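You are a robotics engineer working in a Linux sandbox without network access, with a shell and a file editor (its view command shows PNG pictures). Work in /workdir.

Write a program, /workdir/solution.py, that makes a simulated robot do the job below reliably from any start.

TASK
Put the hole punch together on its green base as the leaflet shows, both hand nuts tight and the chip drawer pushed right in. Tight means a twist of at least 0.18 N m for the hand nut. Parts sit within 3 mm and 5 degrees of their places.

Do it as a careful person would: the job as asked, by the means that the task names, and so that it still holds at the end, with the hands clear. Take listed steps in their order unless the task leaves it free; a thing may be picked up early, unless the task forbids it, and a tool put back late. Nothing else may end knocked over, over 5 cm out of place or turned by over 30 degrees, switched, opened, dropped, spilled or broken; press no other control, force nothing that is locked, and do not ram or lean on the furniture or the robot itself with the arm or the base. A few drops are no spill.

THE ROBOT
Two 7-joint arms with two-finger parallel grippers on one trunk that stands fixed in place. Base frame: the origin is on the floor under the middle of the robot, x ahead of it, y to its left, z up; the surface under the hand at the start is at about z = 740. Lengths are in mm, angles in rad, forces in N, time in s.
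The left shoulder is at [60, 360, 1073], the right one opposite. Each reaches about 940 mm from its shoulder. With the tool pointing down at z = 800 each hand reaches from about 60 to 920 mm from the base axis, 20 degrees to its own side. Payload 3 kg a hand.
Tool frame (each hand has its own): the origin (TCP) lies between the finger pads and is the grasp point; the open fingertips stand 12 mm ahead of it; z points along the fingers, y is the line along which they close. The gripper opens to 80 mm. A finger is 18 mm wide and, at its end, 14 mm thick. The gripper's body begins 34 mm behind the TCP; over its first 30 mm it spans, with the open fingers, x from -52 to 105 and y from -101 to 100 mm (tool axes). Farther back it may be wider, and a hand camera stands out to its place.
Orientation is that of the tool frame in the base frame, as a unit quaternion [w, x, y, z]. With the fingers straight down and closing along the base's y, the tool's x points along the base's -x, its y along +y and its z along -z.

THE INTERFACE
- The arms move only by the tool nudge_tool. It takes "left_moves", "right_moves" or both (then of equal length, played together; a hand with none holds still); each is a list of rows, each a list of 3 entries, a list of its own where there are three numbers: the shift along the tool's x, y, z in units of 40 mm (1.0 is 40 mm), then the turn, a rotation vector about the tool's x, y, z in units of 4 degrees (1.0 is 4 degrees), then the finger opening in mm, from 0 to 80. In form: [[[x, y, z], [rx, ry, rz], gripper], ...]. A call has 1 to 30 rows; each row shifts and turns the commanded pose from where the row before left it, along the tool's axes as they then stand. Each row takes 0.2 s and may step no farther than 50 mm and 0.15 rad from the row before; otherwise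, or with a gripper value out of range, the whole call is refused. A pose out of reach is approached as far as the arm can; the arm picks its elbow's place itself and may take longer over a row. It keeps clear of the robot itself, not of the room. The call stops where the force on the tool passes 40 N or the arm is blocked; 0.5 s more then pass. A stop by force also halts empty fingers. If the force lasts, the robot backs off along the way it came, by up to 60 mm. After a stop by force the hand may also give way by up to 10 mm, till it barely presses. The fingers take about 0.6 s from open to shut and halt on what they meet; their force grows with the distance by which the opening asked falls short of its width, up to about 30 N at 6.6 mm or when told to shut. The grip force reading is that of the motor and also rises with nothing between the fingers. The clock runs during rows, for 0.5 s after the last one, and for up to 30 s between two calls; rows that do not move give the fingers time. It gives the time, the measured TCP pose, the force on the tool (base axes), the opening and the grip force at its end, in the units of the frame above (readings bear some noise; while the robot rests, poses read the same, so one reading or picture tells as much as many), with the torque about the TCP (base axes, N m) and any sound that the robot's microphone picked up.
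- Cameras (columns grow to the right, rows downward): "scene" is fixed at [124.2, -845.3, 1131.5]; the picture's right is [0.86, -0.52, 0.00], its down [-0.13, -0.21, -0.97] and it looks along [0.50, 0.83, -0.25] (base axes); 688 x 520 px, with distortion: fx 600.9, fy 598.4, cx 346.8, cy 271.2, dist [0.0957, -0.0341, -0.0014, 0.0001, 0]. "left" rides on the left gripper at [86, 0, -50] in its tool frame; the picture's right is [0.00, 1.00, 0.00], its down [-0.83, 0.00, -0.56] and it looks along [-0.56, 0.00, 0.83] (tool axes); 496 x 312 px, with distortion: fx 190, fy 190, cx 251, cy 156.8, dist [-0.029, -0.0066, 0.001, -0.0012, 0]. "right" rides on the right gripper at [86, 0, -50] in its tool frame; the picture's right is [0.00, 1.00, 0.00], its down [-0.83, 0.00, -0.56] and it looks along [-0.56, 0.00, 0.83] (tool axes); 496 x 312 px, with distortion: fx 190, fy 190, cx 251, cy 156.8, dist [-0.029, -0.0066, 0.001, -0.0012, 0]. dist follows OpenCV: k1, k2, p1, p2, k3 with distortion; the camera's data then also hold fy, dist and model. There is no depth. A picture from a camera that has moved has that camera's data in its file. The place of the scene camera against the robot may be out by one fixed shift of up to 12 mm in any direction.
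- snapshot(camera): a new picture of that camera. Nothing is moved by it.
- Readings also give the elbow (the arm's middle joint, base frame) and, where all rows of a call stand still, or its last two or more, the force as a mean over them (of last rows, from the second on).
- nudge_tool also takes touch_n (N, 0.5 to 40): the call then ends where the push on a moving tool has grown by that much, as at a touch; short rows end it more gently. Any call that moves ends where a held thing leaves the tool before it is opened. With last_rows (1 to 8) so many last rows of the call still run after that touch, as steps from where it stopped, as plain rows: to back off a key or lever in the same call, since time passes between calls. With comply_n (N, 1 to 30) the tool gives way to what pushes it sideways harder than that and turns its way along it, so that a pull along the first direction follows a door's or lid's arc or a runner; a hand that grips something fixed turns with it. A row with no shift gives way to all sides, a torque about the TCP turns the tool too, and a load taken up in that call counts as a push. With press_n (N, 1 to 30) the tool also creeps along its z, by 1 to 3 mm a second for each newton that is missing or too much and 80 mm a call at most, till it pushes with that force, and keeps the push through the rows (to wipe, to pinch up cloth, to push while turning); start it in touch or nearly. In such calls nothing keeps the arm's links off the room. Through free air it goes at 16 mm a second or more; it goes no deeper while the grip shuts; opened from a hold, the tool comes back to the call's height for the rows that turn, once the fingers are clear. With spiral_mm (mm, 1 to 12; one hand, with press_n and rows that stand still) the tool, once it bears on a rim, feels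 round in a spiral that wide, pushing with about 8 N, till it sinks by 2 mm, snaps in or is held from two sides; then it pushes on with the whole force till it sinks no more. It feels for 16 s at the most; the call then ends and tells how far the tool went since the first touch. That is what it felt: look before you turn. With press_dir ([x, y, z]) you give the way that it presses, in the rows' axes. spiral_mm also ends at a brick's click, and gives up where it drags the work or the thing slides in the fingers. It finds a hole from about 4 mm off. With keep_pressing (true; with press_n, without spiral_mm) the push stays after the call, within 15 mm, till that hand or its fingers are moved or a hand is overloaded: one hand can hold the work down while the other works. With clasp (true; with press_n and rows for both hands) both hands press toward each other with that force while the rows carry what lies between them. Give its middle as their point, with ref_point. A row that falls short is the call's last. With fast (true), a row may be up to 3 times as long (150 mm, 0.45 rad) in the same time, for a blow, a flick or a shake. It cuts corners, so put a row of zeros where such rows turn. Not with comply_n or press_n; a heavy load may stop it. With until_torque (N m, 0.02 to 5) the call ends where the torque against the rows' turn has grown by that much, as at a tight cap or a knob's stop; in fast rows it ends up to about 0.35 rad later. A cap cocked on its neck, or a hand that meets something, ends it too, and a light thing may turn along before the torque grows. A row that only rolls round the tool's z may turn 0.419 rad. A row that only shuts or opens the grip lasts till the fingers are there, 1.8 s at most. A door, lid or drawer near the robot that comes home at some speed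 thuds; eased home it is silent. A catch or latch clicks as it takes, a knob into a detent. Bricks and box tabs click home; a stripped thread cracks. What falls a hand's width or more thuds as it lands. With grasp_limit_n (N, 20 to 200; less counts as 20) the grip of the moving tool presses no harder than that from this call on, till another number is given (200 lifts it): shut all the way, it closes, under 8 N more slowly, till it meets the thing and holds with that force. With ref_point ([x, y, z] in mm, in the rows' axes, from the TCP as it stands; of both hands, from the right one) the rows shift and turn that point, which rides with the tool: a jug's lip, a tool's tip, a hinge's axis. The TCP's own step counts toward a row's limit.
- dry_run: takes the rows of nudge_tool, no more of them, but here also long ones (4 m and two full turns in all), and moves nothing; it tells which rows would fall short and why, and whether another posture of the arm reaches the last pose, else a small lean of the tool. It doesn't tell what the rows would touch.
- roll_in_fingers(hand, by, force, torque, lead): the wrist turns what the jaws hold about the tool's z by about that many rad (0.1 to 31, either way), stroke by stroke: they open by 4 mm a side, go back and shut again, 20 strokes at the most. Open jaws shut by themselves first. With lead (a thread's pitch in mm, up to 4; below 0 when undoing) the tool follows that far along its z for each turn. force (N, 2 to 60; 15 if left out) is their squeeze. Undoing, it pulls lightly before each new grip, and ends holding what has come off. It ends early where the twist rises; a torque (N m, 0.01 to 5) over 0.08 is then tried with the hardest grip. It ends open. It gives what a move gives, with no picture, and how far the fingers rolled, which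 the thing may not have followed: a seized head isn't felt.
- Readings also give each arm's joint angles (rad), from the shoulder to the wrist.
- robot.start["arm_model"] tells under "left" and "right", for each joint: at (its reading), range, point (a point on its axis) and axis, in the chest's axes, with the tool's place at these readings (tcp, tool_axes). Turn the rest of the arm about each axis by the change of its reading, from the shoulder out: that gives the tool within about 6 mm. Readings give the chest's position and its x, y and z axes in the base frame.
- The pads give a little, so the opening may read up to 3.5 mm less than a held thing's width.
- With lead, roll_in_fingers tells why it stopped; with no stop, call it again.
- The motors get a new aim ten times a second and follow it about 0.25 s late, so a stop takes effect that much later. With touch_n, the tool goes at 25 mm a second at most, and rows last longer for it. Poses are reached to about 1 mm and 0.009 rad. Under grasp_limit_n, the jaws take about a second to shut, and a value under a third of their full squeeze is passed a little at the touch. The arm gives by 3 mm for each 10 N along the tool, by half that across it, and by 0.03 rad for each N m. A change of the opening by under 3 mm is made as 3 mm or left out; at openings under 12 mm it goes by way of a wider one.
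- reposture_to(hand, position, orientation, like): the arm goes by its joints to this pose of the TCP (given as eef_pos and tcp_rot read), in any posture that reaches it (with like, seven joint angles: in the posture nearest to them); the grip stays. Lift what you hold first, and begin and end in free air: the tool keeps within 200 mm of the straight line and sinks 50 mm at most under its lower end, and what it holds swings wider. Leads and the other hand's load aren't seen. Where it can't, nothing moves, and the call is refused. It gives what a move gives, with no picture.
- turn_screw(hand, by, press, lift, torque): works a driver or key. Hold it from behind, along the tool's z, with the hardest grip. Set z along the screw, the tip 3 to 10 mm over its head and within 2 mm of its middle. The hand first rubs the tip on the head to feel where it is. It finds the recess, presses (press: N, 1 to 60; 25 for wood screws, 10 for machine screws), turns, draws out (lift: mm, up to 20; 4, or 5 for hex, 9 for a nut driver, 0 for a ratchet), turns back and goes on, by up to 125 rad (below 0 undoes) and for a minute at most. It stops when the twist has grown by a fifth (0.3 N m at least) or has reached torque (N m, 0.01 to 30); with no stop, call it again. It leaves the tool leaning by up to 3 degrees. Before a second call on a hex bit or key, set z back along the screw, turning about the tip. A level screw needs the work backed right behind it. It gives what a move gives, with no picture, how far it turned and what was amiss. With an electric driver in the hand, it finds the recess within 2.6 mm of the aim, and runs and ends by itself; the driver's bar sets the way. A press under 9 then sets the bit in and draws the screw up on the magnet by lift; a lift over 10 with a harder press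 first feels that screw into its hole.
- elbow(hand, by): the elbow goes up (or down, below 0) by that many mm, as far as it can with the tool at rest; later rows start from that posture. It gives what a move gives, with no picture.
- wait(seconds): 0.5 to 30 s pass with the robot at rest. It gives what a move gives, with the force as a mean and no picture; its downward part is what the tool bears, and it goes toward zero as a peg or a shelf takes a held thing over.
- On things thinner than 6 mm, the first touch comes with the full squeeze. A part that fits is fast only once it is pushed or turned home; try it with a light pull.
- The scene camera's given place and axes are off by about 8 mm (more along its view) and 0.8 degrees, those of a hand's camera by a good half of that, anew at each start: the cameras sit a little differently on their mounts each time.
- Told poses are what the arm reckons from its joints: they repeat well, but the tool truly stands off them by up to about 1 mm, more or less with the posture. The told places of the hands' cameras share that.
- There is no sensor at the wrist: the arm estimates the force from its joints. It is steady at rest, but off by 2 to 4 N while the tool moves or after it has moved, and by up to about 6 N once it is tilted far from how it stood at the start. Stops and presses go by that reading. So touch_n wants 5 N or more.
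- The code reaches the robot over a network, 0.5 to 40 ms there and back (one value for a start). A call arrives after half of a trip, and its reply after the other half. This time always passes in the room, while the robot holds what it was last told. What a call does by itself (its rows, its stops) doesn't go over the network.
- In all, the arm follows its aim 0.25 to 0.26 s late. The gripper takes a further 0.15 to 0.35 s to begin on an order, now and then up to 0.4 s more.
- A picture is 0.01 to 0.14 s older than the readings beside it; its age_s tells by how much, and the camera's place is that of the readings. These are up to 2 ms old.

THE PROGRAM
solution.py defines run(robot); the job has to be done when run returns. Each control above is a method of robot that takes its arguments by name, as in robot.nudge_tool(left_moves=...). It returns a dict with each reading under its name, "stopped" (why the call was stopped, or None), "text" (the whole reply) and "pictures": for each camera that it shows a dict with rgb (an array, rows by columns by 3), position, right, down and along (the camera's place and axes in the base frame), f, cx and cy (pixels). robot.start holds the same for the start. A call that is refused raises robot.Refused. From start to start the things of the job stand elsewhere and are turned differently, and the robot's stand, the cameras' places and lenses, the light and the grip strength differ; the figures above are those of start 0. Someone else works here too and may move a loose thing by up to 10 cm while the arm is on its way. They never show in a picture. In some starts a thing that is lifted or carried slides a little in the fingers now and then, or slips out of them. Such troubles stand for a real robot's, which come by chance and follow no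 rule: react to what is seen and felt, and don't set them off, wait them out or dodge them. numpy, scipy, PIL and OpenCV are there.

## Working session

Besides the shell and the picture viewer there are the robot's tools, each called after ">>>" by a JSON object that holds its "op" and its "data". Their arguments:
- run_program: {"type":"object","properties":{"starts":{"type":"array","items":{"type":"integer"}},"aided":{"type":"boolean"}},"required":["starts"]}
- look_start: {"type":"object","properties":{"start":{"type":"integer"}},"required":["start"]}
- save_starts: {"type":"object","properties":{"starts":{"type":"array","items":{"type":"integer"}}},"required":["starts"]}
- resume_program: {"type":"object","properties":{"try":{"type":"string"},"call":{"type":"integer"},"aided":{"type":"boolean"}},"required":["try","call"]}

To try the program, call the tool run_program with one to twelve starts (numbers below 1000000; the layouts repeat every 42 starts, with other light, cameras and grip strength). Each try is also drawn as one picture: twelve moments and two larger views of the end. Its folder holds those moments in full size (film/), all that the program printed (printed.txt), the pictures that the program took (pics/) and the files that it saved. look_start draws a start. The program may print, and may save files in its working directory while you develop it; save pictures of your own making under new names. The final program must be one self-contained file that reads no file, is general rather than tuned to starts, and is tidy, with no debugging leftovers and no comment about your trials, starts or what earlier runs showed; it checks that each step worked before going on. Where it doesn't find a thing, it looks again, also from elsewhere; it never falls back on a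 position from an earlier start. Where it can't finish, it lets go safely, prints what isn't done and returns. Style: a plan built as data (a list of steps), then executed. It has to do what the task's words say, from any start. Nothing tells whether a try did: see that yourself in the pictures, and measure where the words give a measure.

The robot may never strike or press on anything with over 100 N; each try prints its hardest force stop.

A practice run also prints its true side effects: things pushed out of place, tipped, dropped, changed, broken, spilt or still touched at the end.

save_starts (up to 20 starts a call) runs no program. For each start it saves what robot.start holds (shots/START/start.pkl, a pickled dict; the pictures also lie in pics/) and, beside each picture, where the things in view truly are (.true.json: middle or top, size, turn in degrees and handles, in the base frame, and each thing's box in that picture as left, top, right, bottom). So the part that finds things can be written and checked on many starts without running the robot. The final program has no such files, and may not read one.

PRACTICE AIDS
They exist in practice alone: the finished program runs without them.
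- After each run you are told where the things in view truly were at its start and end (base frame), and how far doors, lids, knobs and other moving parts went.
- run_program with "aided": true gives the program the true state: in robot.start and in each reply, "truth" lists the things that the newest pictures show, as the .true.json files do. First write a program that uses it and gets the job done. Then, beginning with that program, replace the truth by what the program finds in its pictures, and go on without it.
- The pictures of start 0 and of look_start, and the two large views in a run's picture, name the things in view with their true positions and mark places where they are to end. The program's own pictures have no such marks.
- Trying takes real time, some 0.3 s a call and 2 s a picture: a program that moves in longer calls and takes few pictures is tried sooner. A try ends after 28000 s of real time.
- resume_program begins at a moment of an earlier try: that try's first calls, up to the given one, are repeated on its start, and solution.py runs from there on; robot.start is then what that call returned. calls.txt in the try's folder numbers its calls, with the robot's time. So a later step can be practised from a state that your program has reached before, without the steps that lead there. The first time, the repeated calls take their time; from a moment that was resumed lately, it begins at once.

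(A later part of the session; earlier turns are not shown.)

```bash
cd /workdir; wc -l src/*; cat src/15_solids.py src/55_plan.py
```

```text
    20 src/00_head.py
    60 src/10_geometry.py
   189 src/15_solids.py
    95 src/20_arm.py
   137 src/30_camera.py
    94 src/35_hand.py
   139 src/40_fit.py
   211 src/45_find.py
    71 src/50_room.py
   251 src/55_plan.py
   158 src/60_steps.py
   214 src/70_motion.py
   314 src/80_job.py
  1953 total


# ---------------------------------------------------------------- shapes

@dataclass
class Solid:
    """A box or an upright cylinder in the frame of its part. A hole has only its top rim seen."""
    pose: np.ndarray
    half: np.ndarray
    round: bool
    colour: str

    def corners(self):
        return self.filling(self.half.min() if self.round else 1e4)

    def edges(self, pitch):
        """Rows of: a point on an edge, the edge's direction and the normals of its two faces."""
        sides = 24 if self.round else 4
        turns = (np.arange(sides + 1) + 0.5) * 2 * np.pi / sides
        ring = np.c_[np.cos(turns), np.sin(turns), 0 * turns]
        corners = (ring * 1.005 if self.round else np.sign(ring)) * self.half
        normals = unit(np.cross(np.diff(corners, axis=0), Z))
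        top, rows = Z * self.half, []
        for i, normal in enumerate(normals):
            for a, b, other in ((corners[i] + top, corners[i + 1] + top, Z),
                                (corners[i] - top, corners[i + 1] - top, -Z),
                                (corners[i] - top, corners[i] + top, normals[i - 1])):
                count = max(1, int(np.linalg.norm(b - a) / pitch))
                rows += [(a + (b - a) * (k + 1) / (count + 1), unit(b - a), normal, other) for k in range(count)]
        rows = np.array(rows) @ self.pose[:3, :3].T
        rows[:, 0] += self.pose[:3, 3]
        return rows

    def filling(self, pitch):
        """Points that fill the solid up to its faces."""
        grid = np.stack(np.meshgrid(*[np.linspace(-1, 1, 2 + int(2 * h / pitch)) for h in self.half]), -1).reshape(-1, 3)
        if self.round:
            grid[:, :2] *= np.abs(grid[:, :2]).max(axis=1, keepdims=True) / np.hypot(*grid[:, :2].T)[:, None].clip(1e-9)
        return apply(self.pose, grid * self.half)


def box(x, y, z, colour=""):
    return Solid(shift(*np.mean([x, y, z], axis=1)), np.ptp([x, y, z], axis=1) / 2, False, colour)


def rod(x, y, diameter, z, colour=""):
    return Solid(shift(x, y, np.mean(z)), np.array([diameter, diameter, np.ptp(z)]) / 2, True, colour)


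class Solids:
    """Solids put in their places, for questions about many points at once."""

    def __init__(self, groups):
        pairs = [(pose, solid) for pose, solids in groups for solid in solids]
        self.frames = inverse(np.reshape([pose @ solid.pose for pose, solid in pairs], (-1, 4, 4)))
        self.half = np.reshape([solid.half for _, solid in pairs], (-1, 1, 3))
        self.round = np.array([solid.round for _, solid in pairs], bool)

    def local(self, points):
        return points @ self.frames[:, :3, :3].transpose(0, 2, 1) + self.frames[:, None, :3, 3]

    def crossed(self, starts, ends):
        return self.entries(starts, ends) < 1

    def entries(self, starts, ends):
        """For each line from a start to its end: the share of the way up to the first solid, or 1."""
        origin = self.local(starts) / self.half
        way = self.local(np.atleast_2d(ends)) / self.half - origin + 1e-9
        first, second = (-1 - origin) / way, (1 - origin) / way
        near, far = np.minimum(first, second).max(axis=2), np.maximum(first, second).min(axis=2)
        origin, way = origin[self.round, :, :2], way[self.round, :, :2]
        a, b, c = (way * way).sum(2), (way * origin).sum(2), (origin * origin).sum(2) - 1
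        root = np.sqrt(np.maximum(b * b - a * c, 0))
        near[self.round] = np.maximum(near[self.round], (-b - root) / a)
        far[self.round] = np.minimum(far[self.round], (-b + root) / a)
        return np.where((near < far) & (far > 0), near, 1).min(axis=0, initial=1)

    def gaps(self, points):
        """The distance of each point from the nearest solid, below 0 inside it."""
        local = np.abs(self.local(points))
        local[self.round, :, 0] = np.hypot(local[self.round, :, 0], local[self.round, :, 1])
        local[self.round, :, 1] = 0
        beyond = local - self.half
        gaps = np.linalg.norm(np.maximum(beyond, 0), axis=2) + np.minimum(beyond.max(axis=2), 0)
        return gaps.min(axis=0, initial=1e3)


class Kind:
    """The shape of one sort of thing."""

    def __init__(self, name, solids, holes=(), pitch=4.0, lies=(0,), lifts=(0, 8), lookalikes=(), fringe=0.0, headroom=0.0,
                 plainness=1.0):
        """lies: the tilts about x in which it may rest; lifts: the heights of what it may rest on;
        lookalikes: turns in its frame that hardly change its look from above; fringe: how much larger it is than it looks;
        headroom: how far the hands keep above it; plainness: how much more plainly than other things it shows."""
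        self.lookalikes, self.fringe, self.headroom, self.plainness = lookalikes, fringe, headroom, plainness
        self.name, self.solids, self.holes, self.lies, self.lifts = name, solids, holes, lies, lifts
        self.round = all(solid.round and not solid.pose[:2, 3].any() for solid in solids)
        self.colour = solids[0].colour
        self.points = np.concatenate([solid.filling(pitch) for solid in solids])
        cores = [apply(solid.pose, apply(inverse(solid.pose), solid.filling(pitch)) * (1 - 1.2 / solid.half).clip(0.3))
                 for solid in solids if solid.colour == self.colour]
        self.core = np.random.default_rng(0).permutation(np.concatenate(cores))[:120]
        self.middle = (self.points.min(axis=0) + self.points.max(axis=0)) / 2
        self.radius = np.linalg.norm(self.points - self.middle, axis=1).max()
        rims = [hole.edges(pitch) for hole in holes]
        rims = [rim[rim[:, 3, 2] > 0.5] * [[1], [1], [-1], [1]] for rim in rims]
        edges = [solid.edges(pitch) for solid in solids] + rims
        self.edges = np.concatenate(edges)
        self.edge_colours = np.repeat([solid.colour for solid in (*solids, *holes)], [len(e) for e in edges])
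        self.rim = np.arange(len(self.edges)) >= len(self.edges) - sum(map(len, rims))

    def keep_edges(self, chosen):
        self.edges, self.edge_colours, self.rim = self.edges[chosen], self.edge_colours[chosen], self.rim[chosen]


@dataclass(eq=False)
class Thing:
    kind: Kind
    pose: np.ndarray
    support: float = 0.0

    @property
    def middle(self):
        return apply(self.pose, self.kind.middle)

    @property
    def tilt(self):
        return angle_between(self.pose[:3, 2], Z)

    def tops(self):
        """The corner of the thing's footprint, and its height over the table for every square millimetre and margin."""
        points = apply(self.pose, self.kind.points)
        low, high = points.min(axis=0).astype(int) - MARGINS[-1] - 1, points.max(axis=0).astype(int) + MARGINS[-1] + 3
        above = np.mgrid[low[0]:high[0], low[1]:high[1], high[2]:high[2] + 1].reshape(3, -1).T
        depth = high[2] - TABLE
        heights = depth * (1 - solids_of([self]).entries(above, above - depth * Z))
        heights = (heights + self.kind.headroom * (heights > 0)).reshape(high[:2] - low[:2]).astype(np.float32)
        radii = np.hypot(*np.mgrid[-MARGINS[-1]:MARGINS[-1] + 1, -MARGINS[-1]:MARGINS[-1] + 1])
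        return low[:2], np.dstack([cv2.dilate(heights, np.uint8(radii <= margin)) for margin in MARGINS])


def solids_of(things):
    return Solids([(thing.pose, thing.kind.solids) for thing in things])


def tipped(degrees, height):
    """Turns to four sides about a point on the part's axis."""
    return [shift(z=height) @ spin(axis, degrees) @ shift(z=-height) for axis in (X, -X, Y, -Y)]


REVERSED = [spin(Z, 180)]
ROW = [(x, -10) for x in (-48, -16, 16, 48)]
STUDS = [(-78, 12), (78, 12)]
POSTS = [(-32, 12), (32, 12)]

BASE = Kind("base", [box((-107.8, 107.8), (-44.8, 44.8), (0.4, 28), "green"),
                     *[rod(x, y, 8, (28, 70), "steel") for x, y in STUDS]],
            [rod(x, y, 8, (20, 28), "green") for x, y in ROW], pitch=5, lifts=(0,), lookalikes=REVERSED)
DIE = Kind("die plate", [box((-90, 90), (-22, 22), (0, 6), "slate")],
           [*[rod(x, y, 6.4, (0, 6), "slate") for x, y in ROW], *[rod(x, y, 8.6, (0, 6), "slate") for x, y in STUDS]],
           lookalikes=REVERSED)
SPACER = Kind("spacer", [rod(0, 0, 20, (0, 5), "yellow")], [rod(0, 0, 8.6, (0, 5), "yellow")],
              pitch=2.5, lifts=(0, 8, 16))
GUIDE = Kind("guide block", [box((-90, 90), (-22, 22), (0, 18), "steel"),
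                             *[rod(x, y, 8, (18, 70), "steel") for x, y in POSTS]],
             [*[rod(x, y, 12.8, (14, 18), "steel") for x, y in ROW],
              *[rod(x, y, 8.6, (0, 18), "steel") for x, y in STUDS]], lookalikes=REVERSED)
NUT = Kind("hand nut", [rod(0, 0, 28, (0, 16), "black")], [rod(0, 0, 8, (0, 16), "black")],
           pitch=3, lies=(0, 90), lookalikes=tipped(22, 8))
SPRING = Kind("spring", [rod(0, 0, 11.3, (0.6, 25.4), "yellow")], pitch=2.5, lies=(0, 90), fringe=0.5, headroom=3.5, plainness=1.6)
PIN = Kind("pin", [rod(0, 0, 13.5, (40.4, 48.7), "steel"), rod(0, 0, 5.7, (1.6, 40.4), "steel"),
                   rod(0, 0, 4.4, (0.6, 1.6), "steel")],
           pitch=2.5, lies=(84, 0, 180), lookalikes=tipped(12, 44.5), fringe=0.2, headroom=2)
BAR = Kind("press bar", [box((-62, 62), (-11, 11), (0, 12), "red"),
                         *[box((x - 10, x + 10), (11, 31), (0, 12), "red") for x, _ in POSTS],
                         rod(0, 0, 15, (12, 23), "black"), rod(0, 0, 35, (23, 38), "black")],
           [rod(x, 22, 8.6, (0, 12), "red") for x, _ in POSTS])
DRAWER = Kind("chip drawer", [box((-63, 63), (-20, 47), (0, 16), "blue"), box((-12, 12), (-46, -20), (0, 16), "blue")])
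BOARD = Kind("board", [box((-88, 88), (-68, 68), (0, 8), "wood"), box((-82, 82), (34, 58), (8, 28), "wood"),
                       *[rod(x, 0, 6, (8, 20), "steel") for x in (-66, -22, 22, 66)],
                       *[rod(x, -46, 12, (8, 16), "wood") for x in (-66, -22)]],
             [rod(x, 46, 7, (8, 28), "wood") for x in (-66, -22, 22, 66)], pitch=5, lifts=(0,), lookalikes=REVERSED)
REST = Kind("slat rest", [*[box((-51, 51), (y - 6, y + 6), (0, 4), "wood") for y in (-62, 62)],
                          *[box((x - 5, x + 5), (-68, 68), (0, 8), "wood") for x in (-56, 56)]], pitch=5, lifts=(0,))
PADS = Kind("pads", [box((-9.47, 9.47), (y, y + 7.74), (-4.74, 9.33), "black") for y in (-48.74, 41)], pitch=0.4)
PADS.keep_edges(np.abs(PADS.edges[:, 0, 1]) > 42.5)


# ---------------------------------------------------------------- ways to take and give

@dataclass
class Grip:
    """A family of ways to hold a part that lies with a certain tilt.

    The pads' lowest corner reaches past the anchor by the bite. In each list the first is the best.
    Its use is to "fit" the part, to "lift" it to a better place only, or to "drag" it a little way.
    """
    kind: Kind
    tilt: float
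    use: str
    anchors: list
    width: float
    bites: tuple
    yaws: tuple
    pitches: tuple = (0, 15, -15, 30, -30)
    leans: tuple = (0,)
    cost: float = 0.0


def either(*values):
    """Each of the values with either sign."""
    return list(dict.fromkeys(sign * value for value in values for sign in (1, -1)))


def askew(yaws, *angles):
    return [yaw + angle for angle in either(*angles) for yaw in yaws]


ALONG, ACROSS = (90, 270), (0, 180)
GRIPS = [
    Grip(DIE, 0, "fit", [(x, 0, 6) for x in either(0, 10, 20)], 44, (9, 4.7), ACROSS),
    Grip(DIE, 0, "drag", [(x, 0, 6) for x in either(40, 70, 80)], 44, (9, 4.7), ACROSS, either(0, 15)),
    Grip(DIE, 0, "lift", [(x, 0, 6) for x in either(0, 20)], 45, (7, 5), ACROSS, either(0, 15), either(6, 12, 22), cost=4),
    Grip(DIE, 0, "drag", [(x, 0, 6) for x in either(40, 78)], 45, (7, 5), ACROSS, (0,), either(6, 12, 22), cost=4),
    Grip(SPACER, 0, "fit", [(0, 0, 5)], 20, (8, 3.9), (90,)),
    Grip(GUIDE, 0, "fit", [(0, 0, 18)], 44, (5.8,), ACROSS, (0,)),
    Grip(GUIDE, 0, "drag", [(x, 0, 18) for x in either(75)], 44, (5.8,), ACROSS, (0,)),
    Grip(NUT, 0, "fit", [(0, 0, 16)], 30, (10, 6, 3.5), (90,)),
    Grip(NUT, 90, "lift", [(0, 0, 8)], 30, (10, 6), (270,), (45, 35, 15, 0)),
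    Grip(NUT, 90, "lift", [(0, 0, 8)], 17, (4, -4), (0,), cost=2),
    Grip(SPRING, 0, "fit", [(0, 0, 26)], 12, (12, 7), (90,)),
    Grip(SPRING, 0, "lift", [(0, y, 26) for y in either(5, 7.5)], 12, (14, 7), (90,), cost=1),
    Grip(SPRING, 90, "fit", [(0, 0, 21)], 12, (4.3, 3), (270,), (35, 42, 28, 50)),
    Grip(SPRING, 90, "lift", [(0, 0, z) for z in (13, 21, 5, 27, -1, 30, -4)], 12, (4.3, 3), (270,), either(0, 15, 30, 45)),
    Grip(SPRING, 90, "lift", [(x, 0, 13) for x in either(0, 5, 8, 11)], 26, (4.3,), (0,), either(0, 15, 28), cost=1),
    Grip(SPRING, 90, "lift", [(x, 0, 13) for x in either(0, 8, 11)], 28, (4.3,), either(12), either(0, 15, 28), cost=3),
    Grip(SPRING, 90, "lift", [(0, 0, z) for z in (13, 19, 7)], 24, (4.3,), askew((270,), 22, 45), either(0, 15, 30), cost=4),
    Grip(PIN, 0, "fit", [(0, 0, 49)], 14, (12, 7), (90,)),
    Grip(PIN, 90, "fit", [(0, 0, 44.5)], 14, (5.5, 4), ALONG, (35, 42, 28, 50, 21)),
    Grip(PIN, 90, "lift", [(0, 0, z) for z in (44.5, 40, 50)], 14, (5.5, 4, 2), ALONG),
    Grip(PIN, 90, "lift", [(0, 0, z) for z in (27, 20, 12)], 6, (3.6, 2.3, 1.2), ALONG, cost=1),
    Grip(PIN, 90, "lift", [(0, 0, 44.5)], 17, (5.5, 4), askew(ALONG, 18, 36), either(0, 15, 30), cost=2),
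    Grip(PIN, 90, "lift", [(x, 0, 24.5) for x in either(0, 4)], 50, (4.2, 3), ACROSS, either(0, 15), cost=3),
    Grip(PIN, 90, "lift", [(x, 0, 24.5) for x in either(0, 3)], 51, (4.2, 3), askew(ACROSS, 9, 18), either(0, 15), cost=4),
    Grip(PIN, 90, "lift", [(x, 7, 44.5) for x in either(0, 4, 7, 10)], 9, (4, 7, 10), ACROSS, either(0, 14, 28), cost=3),
    Grip(PIN, 90, "lift", [(x, 7, 44.5) for x in either(4, 7, 10)], 11, (4, 7, 10), askew(ACROSS, 10), either(0, 14, 28), cost=5),
    Grip(PIN, 180, "lift", [(0, 0, 44.5)], 14, (3.5,), (90,), either(42)),
    Grip(BAR, 0, "fit", [(0, 0, 38)], 35, (20, 14), range(0, 360, 30)),
    Grip(DRAWER, 0, "fit", [(0, -33, 16), (0, -37, 16)], 24, (13.5,), ALONG),
    Grip(DRAWER, 0, "drag", [(0, -33, 16), (0, -41, 16)], 24, (9, 5), ALONG),
]
TURNS = np.array([spin(Z, yaw) for yaw in range(0, 360, 15)])
PLAYS = {6.0: 0.0, 4.0: 0.8, 2.5: 2.5}
PLAYS_TO_LET_GO = {**PLAYS, 1.4: 3.5}
ROOM_COSTS = np.array([np.inf, 7, 3, 1, 0, 0])


@dataclass
class Hold:
    """Where the tool is in the frame of the part."""
    tool: np.ndarray
    width: float
    cost: float
    use: str


@dataclass
class Stance:
    """A hand at one end of a transfer; 'choice' tells which of the offered poses it is."""
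    hand: Hand
    tool: np.ndarray
    joints: np.ndarray
    opening: float
    cost: float
    choice: int


@dataclass
class Transfer:
    thing: Thing
    hold: Hold
    take: Stance
    give: Stance
    goal: np.ndarray


def squared(thing, nearly=1.5):
    """The thing stood straight if it nearly is; a lying round thing is rolled until its x is level."""
    axis, pose = thing.pose[:3, 2], thing.pose
    if thing.tilt < (5 if thing.kind.round else nearly):
        pose = nudged(pose, np.r_[0, 0, 0, turn_vector(swing(axis, Z))], thing.kind.middle)
    elif thing.kind.round and 45 < thing.tilt < 135:
        across = unit(np.cross(Z, axis))
        pose = pose_of(pose[:3, 3], [across, np.cross(axis, across), axis])
    return Thing(thing.kind, pose, thing.support)


def rolls_of(thing):
    """The poses that are all the same to a round thing that stands, or to one that lies and has like ends."""
    if thing.kind.round and not 45 < thing.tilt < 135:
        return thing.pose @ TURNS
    ends = [thing.pose, thing.pose @ shift(*2 * thing.kind.middle) @ spin(Y, 180)]
    return np.array(ends[:2 if thing.kind in (SPRING, NUT) else 1])


def between_pads(points, width):
    """Whether these points in the tool's frame give both pads enough to bear on."""
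    across = points[(np.abs(points[:, 0]) < 8) & (points[:, 2] < 11), 1]
    return len(across) > 3 and min(across.max(), -across.min()) > 0.3 * width - 1


@functools.cache
def holds(kind, lie, uses):
    """The holds for these uses on a part that lies with that tilt, the cheapest first."""
    tilt = 90 * round(lie / 90)
    upward = spin(X, -lie if tilt == 90 else tilt)
    own, found = Solids([(np.eye(4), kind.solids)]), []
    for grip in (grip for grip in GRIPS if grip.kind is kind and grip.tilt == tilt and grip.use in uses):
        for anchor, bite, yaw, pitch, lean in itertools.product(grip.anchors, grip.bites, grip.yaws, grip.pitches, grip.leans):
            corner = 12 * np.cos(np.radians(pitch)) + 9.5 * abs(np.sin(np.radians(pitch)))
            tool = shift(*anchor) @ upward @ spin(Z, yaw) @ spin(X, lean) @ shift(z=corner - bite) @ spin(Y, pitch) @ DOWN
            cost = grip.anchors.index(anchor) / 2 + 2 * grip.bites.index(bite) + abs(pitch - grip.pitches[0]) / 12
            if (grip.use != "lift" or between_pads(apply(inverse(tool), kind.points), grip.width)) \
                    and own.gaps(apply(tool, fingers(grip.width + 6))).min() > 0.4:
                found.append(Hold(tool, grip.width, grip.cost + cost, grip.use))
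    return sorted(found, key=lambda hold: hold.cost)


def stances(hands, tools, width, relief, plays=PLAYS):
    """For each hand that can stand at one of these poses: its best stance. Where it has missed before costs more."""
    choices = np.flatnonzero(tools[:, 2, 2] < -0.42)
    room = np.full(len(choices), len(MARGINS))
    for points in (fingers(width), BODY):
        room = np.minimum(room, relief.room(spread_over(tools[choices], points)))
        choices, room = choices[room > 0], room[room > 0]
    costs = np.array([cost + ROOM_COSTS[np.minimum(room, relief.room(spread_over(tools[choices], fingers(width + 2 * play))))]
                      for play, cost in plays.items()])
    usable = np.isfinite(costs.min(axis=0))
    choices, costs, best = choices[usable], costs[:, usable], {}
    for hand in hands if len(choices) else ():
        joints, slack = hand.arm.postures(tools[choices])
        arms = forearms(hand.arm, joints)
        across = -np.sign(hand.arm.shoulder[1]) * arms[:, :len(BALL), 1].mean(axis=1)
        totals = costs.min(axis=0) + 9 * (0.5 - slack).clip(0) + (across / 100).clip(0) + 0.3 * np.abs(joints[:, 4])
        for miss in hand.misses:
            totals += 4 * (np.abs(tools[choices] - miss) < [0.4, 0.4, 0.4, 12]).all(axis=(1, 2))
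        totals[(slack < 0.08) | (across > 260) | (relief.room(arms) < len(MARGINS) - 1)] = np.inf
        i = totals.argmin()
        if np.isfinite(totals[i]):
            opening = width + 2 * list(plays)[costs[:, i].argmin()]
            best[hand] = Stance(hand, tools[choices[i]], joints[i], opening, totals[i], choices[i])
    return best


def letting_go(goals, kind, hold, height=0.0):
    """The tool's poses for leaving a part at these goals: high enough to keep the fingers off the ground."""
    tools = goals @ hold.tool
    ground = spread_over(goals, kind.points)[..., 2].min(axis=1)
    lowest = spread_over(tools, fingers(hold.width)[fingers(0)[:, 2] > 11])[..., 2].min(axis=1)
    tools[:, 2, 3] += np.maximum(height, ground + 1.2 - lowest)
    return tools


def transfer(hands, thing, goals, relief, uses, height=0.0):
    """The cheapest way to take the thing to one of the goals, if there is any."""
    thing, best = squared(thing), None
    poses = rolls_of(thing)
    for hold in holds(thing.kind, round(thing.tilt), uses):
        if hold.cost + 0.7 > cost_of(best):
            break
        takes = stances(hands, poses @ hold.tool, hold.width, relief)
        if not takes:
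            continue
        gives = stances(takes, letting_go(goals, thing.kind, hold, height), hold.width, relief, PLAYS_TO_LET_GO)
        ways = [Transfer(Thing(thing.kind, poses[takes[hand].choice]), hold, takes[hand], give, goals[give.choice])
                for hand, give in gives.items()]
        best = min([best, *ways], key=cost_of)
    return best


def cost_of(way):
    return way.hold.cost + way.take.cost + way.give.cost if way else 99.0


def free_places(kind, tilt, base, relief):
    """Resting poses on bare table in front of the base and beside it, the most open and handy first."""
    rest = resting(kind, tilt, 0)
    rests = rest[None] if kind.round and not tilt else TURNS[::2] @ rest
    spots = apply(base.pose, np.mgrid[-300:301:25, -250:1:25, 0:1].reshape(3, -1).T)[:, :2]
    places = np.concatenate([shift(*spot) @ rests for spot in spots])
    clearings = relief.clearings(spread_over(places, kind.core[:60]))
    merits = np.minimum(clearings, 55) - 0.15 * np.linalg.norm(places[:, :2, 3] - [480, 0], axis=1)
    order = np.argsort(-merits)
    return places[order[clearings[order] > 20]]


def lift_aside(hands, thing, tilt, base, relief, onward):
    """A transfer to a free place, and its cost together with that of going onward from there.

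    The hand cannot quite stand a lying thing up on the table, so it leaves it to tip the last bit by itself.
    """
    places = free_places(thing.kind, tilt, base, relief)
    best, upright = (np.inf, None), thing.kind.round and not tilt
    radius = thing.kind.solids[0].half[0]
    tip = 0.45 * bearing([thing.kind.middle[2], radius]) if thing.tilt > 45 else 0
    turns = TURNS @ shift(y=-radius) @ spin(X, tip) @ shift(y=radius)
    for _ in range(6):
        way = len(places) and transfer(hands, thing, places[0] @ turns if upright else places[:30], relief, ("fit", "lift"))
        if not way:
            break
        later = onward(Thing(thing.kind, way.goal))
        best = min(best, (cost_of(way) + later, way), key=lambda pair: pair[0])
        if later < 3.5:
            break
        turned = np.linalg.norm(turn_vector(places @ inverse(way.goal)), axis=1) > 40
        places = places[(np.linalg.norm(places[:, :3, 3] - way.goal[:3, 3], axis=1) > 90) | turned & (not upright)]
    return best


def steady(kind, pose, relief):
    """Whether a flat thing would lie level there: what bears it reaches past its middle on all sides."""
    heights = relief.shortfall(apply(pose, kind.points)[:, None] * [1, 1, 0])[:, 0]
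    borne = (kind.points - kind.middle)[heights > heights.max() - 0.5, :2]
    return max(borne.min(axis=0)) < -1.5 and min(borne.max(axis=0)) > 1.5


def drag_aside(hands, thing, relief, onward):
    """A short level shift of the thing, and its cost together with that of going onward from there."""
    best, turn = (np.inf, None), spin(Z, bearing(thing.pose[:3, 0]))
    for step in apply(turn, [way * Y for way in either(24, 45, 65)] + [way * X for way in either(36, 56)]):
        passed = np.array([shift(*step * share) @ thing.pose for share in (0.3, 0.65, 1)])
        if relief.room(spread_over(passed, thing.kind.points) + 3 * Z).min() > 0 and steady(thing.kind, passed[-1], relief):
            way = transfer(hands, thing, passed[-1:], relief, ("drag",))
            if way:
                later = onward(squared(Thing(thing.kind, way.goal), 30))
                best = min(best, (cost_of(way) + later + 3, way), key=lambda pair: pair[0])
    return best
```

```bash
cd /workdir; cat src/60_steps.py src/70_motion.py
```

```text
# ---------------------------------------------------------------- the leaflet

@dataclass
class Step:
    """One step of the plan. Seats are places in the frame of the base.

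    A part comes in along 'way', lined up with the part 'on'. It first meets that part 'mouth' short of its
    seat, where it must be within 'play' of its line. The rim of its tightest hole lies 'rim' beyond the mouth.
    It gets so many tries for each grip and is pushed with 'force' (N) at most. The hand needs room to let go
    'drop' short of the seat, and goes on by 'reserve' in case the part lies deeper in the fingers than it seems.
    It is lined up by so many 'looks'; a single look only serves to tell a large slide in the fingers.
    """
    words: str
    action: str
    kind: Kind = None
    seats: tuple = ()
    on: Kind = BASE
    mouth: float = 0.0
    rim: float = 0.0
    drop: float = 0.0
    reserve: float = 0.0
    play: float = 0.6
    way: tuple = (0, 0, -1)
    tries: int = 2
    force: float = 8.0
    looks: int = 2


PLAN = [
    Step("find the base and the parts", "survey"),
    Step("lay the die plate over the studs", "fit", DIE, [(0, 0, 28)], mouth=42),
    Step("drop a spacer on each stud", "fit", SPACER, [(x, y, 34) for x, y in STUDS], mouth=36),
    Step("move parts away that the punch would shut in", "make_room"),
    Step("set the guide block on the spacers", "fit", GUIDE, [(0, 0, 39)], mouth=31),
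    Step("start a hand nut on each stud", "fit", NUT, [(x, y, 64) for x, y in STUDS], mouth=6),
    Step("turn both hand nuts tight", "tighten", NUT, [(x, y, 57) for x, y in STUDS]),
    Step("stand a spring in each counterbore", "fit", SPRING, [(x, y, 53) for x, y in ROW], GUIDE, mouth=4, tries=1),
    Step("put a pin through each spring", "fit", PIN, [(x, y, 39) for x, y in ROW], GUIDE, mouth=40,
         rim=26, drop=10, reserve=4, tries=1, looks=1),
    Step("slip the press bar over the posts", "fit", BAR, [(0, -10, 88)], GUIDE, mouth=21),
    Step("start the chip drawer in its slot", "fit", DRAWER, [(0, -52, 2.1)],
         mouth=40, play=0.8, way=(0, 1, 0), tries=1, force=14, looks=0),
    Step("push the chip drawer right in", "push_home", DRAWER, [(0, -22, 2)]),
]
FITTING = {step.kind: step for step in PLAN if step.action == "fit"}
STOCK = {BOARD: 1, DIE: 1, GUIDE: 1, REST: 1, BAR: 1, DRAWER: 1, NUT: 2, SPACER: 2, SPRING: 4, PIN: 4}


def kinds_before(kind):
    return list(itertools.takewhile(lambda other: other is not kind, FITTING))


class Unfinished(Exception):
    """The job cannot go on."""


class Bench:
    """What stands on the table, and the choice of the next thing to move."""

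    def __init__(self, hands):
        self.hands, self.base = hands, None
        self.things, self.seated = [], []

    def loose(self, *kinds):
        return [thing for thing in self.things if thing.kind in (kinds or FITTING) and thing not in self.seated]

    def without(self, *things):
        return [thing for thing in self.things if thing not in things]

    def replace(self, old, new):
        self.things = self.without(old) + ([new] if new else [])
        self.seated = [thing for thing in self.seated if thing is not old]

    def enter_seated(self, old, kind, seat):
        self.replace(old, Thing(kind, seat))
        self.seated.append(self.things[-1])

    def doubted(self, thing):
        """Whether the hands have missed a loose thing so often that it may be something else."""
        misses = [miss for hand in self.hands for miss in hand.misses if np.linalg.norm(miss[:3, 3] - thing.middle) < 35]
        return len(misses) > 1 and thing in self.loose()

    def seats(self, step):
        return [self.base.pose @ shift(*seat) for seat in step.seats]

    def free_seats(self, step):
        taken = [thing.pose for thing in self.seated if thing.kind is step.kind]
        return [seat for seat in self.seats(step) if all(abs((inverse(seat) @ pose)[0, 3]) > 10 for pose in taken)]

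    def fitting(self, thing, relief):
        """The best way to put the thing straight into a free seat. Inner seats go first, for their room."""
        step = FITTING[thing.kind]
        seats = self.free_seats(step) or self.seats(step)
        innermost = min(distance(seat, self.base.pose) for seat in seats)
        goals = [rolls_of(Thing(step.kind, seat)) for seat in seats if distance(seat, self.base.pose) < innermost + 1]
        return transfer(self.hands, thing, np.concatenate(goals), relief, ("fit",), step.drop)

    def at_its_turn(self, thing):
        """The relief as it will be when the thing is to be fitted."""
        earlier = kinds_before(thing.kind)
        built = [Thing(kind, seat) for kind in earlier for seat in self.free_seats(FITTING[kind])]
        return Relief(self.without(*self.loose(*earlier, thing.kind)) + built)

    def moving_aside(self, thing, others, freeing=None):
        """The best way to bring the thing to a place from which it can be fitted, and the cost of it all.

        With 'freeing' it must also leave room to take that other thing.
        """
        relief, later = Relief(others), self.at_its_turn(thing)

        def onward(moved):
            rest = [other for other in others if other is not freeing] + [moved]
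            return cost_of(self.fitting(moved, later)) + (self.effort(freeing, rest) if freeing else 0)

        options = [(np.inf, None) if thing.kind.round else drag_aside(self.hands, thing, relief, onward)]
        for tilt in [tilt for tilt in thing.kind.lies if tilt == thing.kind.lies[0] or tilt == 90]:
            options.append(lift_aside(self.hands, thing, tilt, self.base, relief, onward))
            if options[-1][0] < 25:
                break
        return min(options, key=lambda pair: pair[0])

    def effort(self, thing, others):
        """The cost of the easiest way to take the thing from among the others."""
        thing, relief, best = squared(thing), Relief(others), 99.0
        for hold in holds(thing.kind, round(thing.tilt), ("fit", "lift")):
            if hold.cost + 1 < best:
                takes = stances(self.hands, rolls_of(thing) @ hold.tool, hold.width, relief)
                best = min([best, *(hold.cost + take.cost for take in takes.values())])
        return best

    def next_move(self, step):
        """What to move next for this step. Parts that have fallen on the punch go first."""
        strays = [thing for thing in self.loose() if not self.doubted(thing)
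                  and (np.abs(apply(inverse(self.base.pose), thing.middle)[:2]) < BASE.solids[0].half[:2]).all()]
        return strays and self.best_move(strays, step) or self.best_move(self.loose(step.kind), step)

    def best_move(self, parts, step):
        """One of these parts, or one that is in its way; how to move it; and whether that fits it."""
        ways = [part.kind is step.kind and self.fitting(part, Relief(self.without(part))) for part in parts]
        options = [(cost_of(way), part, way, True) for part, way in zip(parts, ways)]
        for part in parts if min(map(cost_of, ways)) > 8 else ():
            cost, way = self.moving_aside(part, self.without(part))
            options.append((cost + 3, part, way, False))
            hard = min(option[0] for option in options) > 12 and self.effort(part, self.without(part))
            for other in neighbours(part, self.loose()) if hard else ():
                if self.effort(part, self.without(part, other)) < hard - 5:
                    cost, way = self.moving_aside(other, self.without(other), freeing=part)
                    options.append((cost + 6, other, way, False))
        cost, *best = min(options, key=lambda option: option[0])
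        return best if cost < 99 else None

    def early_move(self, part):
        """A way to move the part aside now, if it would be hard to take once the punch has grown."""
        later = cost_of(self.fitting(part, self.at_its_turn(part)))
        cost, way = self.moving_aside(part, self.without(part)) if later > 6 else (0, None)
        return way if cost + 3 < later else None


# ---------------------------------------------------------------- getting about and looking

# Places of the camera: to the right of the base, behind it and above the table; then yaw and lean.
SURVEY = {
    "right": [(20, -200, 220, 0, 20), (0, -100, 170, 0, -15), (100, 0, 190, 80, 5), (20, 110, 220, 170, 22),
              (300, 30, 230, 90, 15), (250, -200, 220, 0, 20), (430, -170, 250, 0, 20), (330, 60, 240, -60, 10)],
    "left": [(-20, -200, 220, 0, 20), (0, -100, 170, 0, -15), (-100, 0, 190, -80, 5), (-20, 110, 220, -170, 22),
             (-300, 30, 230, -90, 15), (-250, -200, 230, 0, 15), (-200, 0, 240, 60, 10)],
}
AROUND = [(0, -90, 210, 0, -5), (90, 20, 200, 80, 0), (-90, 20, 200, -80, 0)]
FRONT = [(45, -140, 175, 15, -15), (-45, -140, 175, -15, -15)]
PERCHES = (28, 34, 57)
LEAST_SUPPORT = 0.11


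class Scout(Bench):
    """Moves the hands about the table and keeps track of what is on it."""

    def __init__(self, hands):
        super().__init__(hands)
        self.just_seen = []

    def high_poses(self, hand, pose):
        """Poses high up and well within reach, in the same direction from the shoulder; the last ones without the lean."""
        out = unit((pose[:3, 3] - hand.arm.shoulder) * [1, 1, 0])
        return [placed(turned, hand.arm.shoulder * [1, 1, 0] + out * reach + Z * max(1000, pose[2, 3]))
                for turned in (pose, swing(pose[:3, 2], -Z) @ pose) for reach in (480, 640)]

    def glide(self, hand, target, joints, points, relief):
        """Goes over everything to the target if the arm gets there in about that posture; else gives None.

        A load is safest when it is kept low, so with one any roomy posture will do.
        """
        for winding in (0, 1, -1):
            path = arch(hand.pose, target, points, relief, winding)
            passed = hand.arm.track(hand.joints, path)
            if passed is None or relief.room(forearms(hand.arm, passed)).min() == 0:
                continue
            roomy = hand.arm.room(passed)[-1] > 0.4 and relief.room(forearms(hand.arm, passed[-1:]) - 50 * Z)[0] > 3
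            if joints is None or np.abs(passed[-1] - joints).max() < 0.7 or hand.load and roomy:
                return hand.follow(path)
        return None

    def travel(self, hand, target, joints=None):
        """Takes a hand and its load to the target, with the other hand out of the way; tells whether it got there."""
        for other in self.hands:
            if other is not hand:
                self.park(other)
        return self.go(hand, target, joints)

    def go(self, hand, target, joints=None):
        points = np.concatenate([BODY, fingers(hand.width), fingers(max(hand.opening, hand.width)),
                                 *([apply(hand.load.pose, hand.load.kind.points)] if hand.load else [])])
        relief = Relief(self.things)
        joints = hand.arm.postures(target[None])[0][0] if joints is None else joints
        arrived = self.glide(hand, target, joints, points, relief)
        if arrived is None:
            note("reposture", hand.side, hand.joints, joints)  #D
            if all(self.glide(hand, high, None, points, relief) is None for high in self.high_poses(hand, hand.pose)):
                hand.rise(max(10, 950 - hand.pose[2, 3]))
            for high in self.high_poses(hand, target):
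                if arrived is None and not hand.stopped:
                    way_in = hand.arm.track(joints, arch(high, target, points, relief)[::-1])
                    if way_in is not None and hand.reposture(high, way_in[-1]):
                        arrived = self.glide(hand, target, None, points, relief)
        if not arrived or distance(hand.pose, target) > 3: note("travel", arrived, hand.stopped, hand.pose[:3, 3], target[:3, 3])  #D
        return bool(arrived) and distance(hand.pose, target) < 8

    def park(self, hand):
        parked = shift(380, np.sign(hand.arm.shoulder[1]) * 480, 1080) @ DOWN
        if distance(hand.pose, parked) > 40:
            self.go(hand, parked)

    def look_from(self, hand, centre, places):
        """Pictures from places around a point of the table, as near to them as the arm gets."""
        views, relief, hand.opening = [], Relief(self.things), 80.0
        for right, back, height, yaw, lean in places:
            tool = shift(centre[0] + back, centre[1] - right, TABLE + height) @ spin(Z, yaw) @ spin(Y, lean) @ DOWN
            tool = tool @ shift(*-hand.mount[:3, 3])
            inward = unit((hand.arm.shoulder - tool[:3, 3]) * [1, 1, 0])
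            tools = np.array([shift(*inward * way) @ tool for way in range(0, 300, 15)])
            tools[:, 2, 3] += (relief.shortfall(spread_over(tools, np.r_[BODY, fingers(80)]))[:, -1] + 15).clip(0)
            joints, slack = hand.arm.postures(tools)
            usable = np.flatnonzero((slack > 0.12) & (relief.room(forearms(hand.arm, joints)) == len(MARGINS)))
            if len(usable) and self.travel(hand, tools[usable[0]], joints[usable[0]]):
                views.append(hand.look())
        return views

    def look_all_over(self, centre):
        return [view for hand in reversed(self.hands) for view in self.look_from(hand, centre, SURVEY[hand.side])]

    def whole_table(self):
        return Area(self.base.pose[:3, 3] - [330, 570, 0], self.base.pose[:3, 3] + [300, 560, 0])

    def find_base(self, views):
        """The base, as well as cameras that aren't calibrated yet can tell, with its slot toward the robot."""
        guessed = guesses(BASE, views, Area((350, -450), (950, 450)), [], 3, BASE.lifts)
        found = [confirm(guess, views, [], (8, 8, 0, 0, 0, 5)) for guess in guessed]
        if not found:
            return None
        pose = max(found, key=lambda base: base.support).pose
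        pose[2, 3] = TABLE
        return Thing(BASE, pose if pose[0, 1] > 0 else pose @ spin(Z, 180))

    def survey(self, _step):
        views = [hand.look() for hand in self.hands]
        for _ in range(3):
            guess = self.find_base(views)
            centre = guess.middle if guess else np.array([620, 0, TABLE])
            views = self.look_all_over(centre)
            for hand in self.hands:
                hand.learn_table([view for view in views if view.hand is hand])
            guess = self.find_base(views)
            if guess and np.linalg.norm((guess.middle - centre)[:2]) < 40:
                self.base = calibrate(guess, views)
                note("base", self.base.pose[:3, 3], bearing(self.base.pose[:3, 0]), self.base.support)  #D
                if self.base.support > 0.2:
                    self.things = [self.base]
                    return self.take_stock(views, self.whole_table(), first=True)
        raise Unfinished("the green base was not found")

    def refit(self, thing, views, others, spread=(2, 2, 0.7, 2, 2, 4), least=LEAST_SUPPORT):
        """The thing where the views show it now, or None if it is no longer about there."""
        seen = rested(confirm(thing, views, others, spread), views, others)
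        note("  refit", thing.kind.name, "%.2f" % seen.support, seen.middle, seen.middle - thing.middle, "tilt %.0f" % seen.tilt)  #D
        return seen if seen.support > least * thing.kind.plainness else None

    def sits(self, kind, seat, views, others, least=LEAST_SUPPORT):
        """Whether the views show a thing of that kind in the seat."""
        seen = confirm(Thing(kind, seat), views, others, (1, 1, 1.5, 1.5, 1.5, 1), (6, 3, 2))
        note("  sits", kind.name, "%.2f" % seen.support, seen.middle, seen.middle - apply(seat, kind.middle), "tilt %.0f" % seen.tilt)  #D
        off = np.linalg.norm(seen.middle - apply(seat, kind.middle))
        return seen.support > least * kind.plainness and off < 2.8 and seen.tilt < 7

    def shown(self, thing, views):
        """How many times over the nearer views show the thing."""
        blockers = solids_of(neighbours(thing, self.things))
        return sum(visible_points(thing, view, blockers)[1] for view in views
                   if np.linalg.norm(thing.middle - view.camera[:3, 3]) < 330)

    def missing(self, kind):
        return STOCK[kind] - sum(thing.kind is kind and not self.doubted(thing) for thing in self.things)

    def take_stock(self, views, area, first=False, least=LEAST_SUPPORT):
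        """Checks the loose things that the views show well, and looks in the area for all that are missing."""
        before = list(self.things)
        for thing in self.loose():
            if self.shown(thing, views) > 1.2:
                self.replace(thing, self.refit(thing, views, self.without(thing), least=0.7 * least))
        for kind in STOCK:
            if first and kind is NUT:
                self.things += find_clutter(views, area, self.things)
            if kind in FITTING and not first and not any(self.free_seats(FITTING[other]) for other in kinds_before(kind)):
                self.look_at_seats(FITTING[kind], views, least)
            on_base = Area(self.base.middle - [50, 115, 0], self.base.middle + [50, 115, 0])
            for where, lifts in [(area, kind.lifts)] + [(on_base, PERCHES)] * (kind in FITTING and not first):
                if self.missing(kind) > 0:
                    found = search(kind, views, where, self.things, self.missing(kind), lifts)
                    note("  found", kind.name, self.missing(kind), lifts, *[(t.middle.round(), round(t.support, 2)) for t in found])  #D
                    self.things += [thing for thing in found if thing.support > least]
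        self.just_seen = self.without(*before)

    def look_at_seats(self, step, views, least):
        """Takes note of parts that sit in seats thought to be free, or that stand there on the rim of their hole."""
        for seat in self.free_seats(step):
            there = next((thing for thing in self.loose(step.kind) if np.linalg.norm(thing.middle - apply(seat, step.kind.middle)) < 8), None)
            if (there or self.missing(step.kind) > 0) and self.sits(step.kind, seat, views, self.without(there), least):
                self.enter_seated(there, step.kind, seat)
            elif step.rim and self.missing(step.kind) > 0:
                on_rim = shift(z=step.mouth - step.rim) @ seat
                self.things += [Thing(step.kind, on_rim)] * bool(self.sits(step.kind, on_rim, views, self.things))

    def nearest_hand(self, point):
        return min(self.hands, key=lambda hand: np.linalg.norm(hand.arm.shoulder - point))

    def look_around(self, point, places=AROUND, forget=None):
        note("look_around", point)  #D
        views = self.look_from(self.nearest_hand(point), point, places)
        self.replace(forget, None)
        self.take_stock(views, Area(point - 170, point + 170))

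    def look_afresh(self, thing):
        """Looks for a thing around its place as if it had never been seen."""
        self.look_around(thing.middle, forget=thing)

    def look_for(self, kind):
        """Looks all over the table for a missing part, from ever other places and with ever less doubt."""
        views = []
        for offset, least in (((0, 0, 0), LEAST_SUPPORT), ((-90, 70, 0), 0.08), ((40, -80, 0), 0.055)):
            note("look_for", kind.name)  #D
            views += self.look_all_over(self.base.middle + offset)
            self.take_stock(views, self.whole_table(), least=least)
            if self.missing(kind) <= 0 or not all(map(self.doubted, self.loose(kind))):
                break

    def uncovered(self, kind):
        """The seated things of a kind that have no pin or bar on them yet."""
        return [thing for thing in self.seated if thing.kind is kind and not any(
            other.kind is BAR or other.kind is PIN and 5 < distance(other.pose, thing.pose) < 20 for other in self.seated)]

    def check_row(self):
        """Looks at the pins and springs from the front; those that are gone from their seats are looked for."""
        views, places, count = [], [FRONT, AROUND], len(self.seated)
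        for kind, least in ((PIN, 0.07), (SPRING, LEAST_SUPPORT)):
            for thing in self.uncovered(kind):
                while thing in self.seated and not (views and self.sits(kind, thing.pose, views, self.without(thing), least)):
                    if places:
                        views += self.look_from(self.nearest_hand(self.base.middle), self.base.middle, places.pop(0))
                    else:
                        self.replace(thing, None)
        if len(self.seated) < count:
            self.take_stock(views, Area(self.base.middle - 200, self.base.middle + 200))
```

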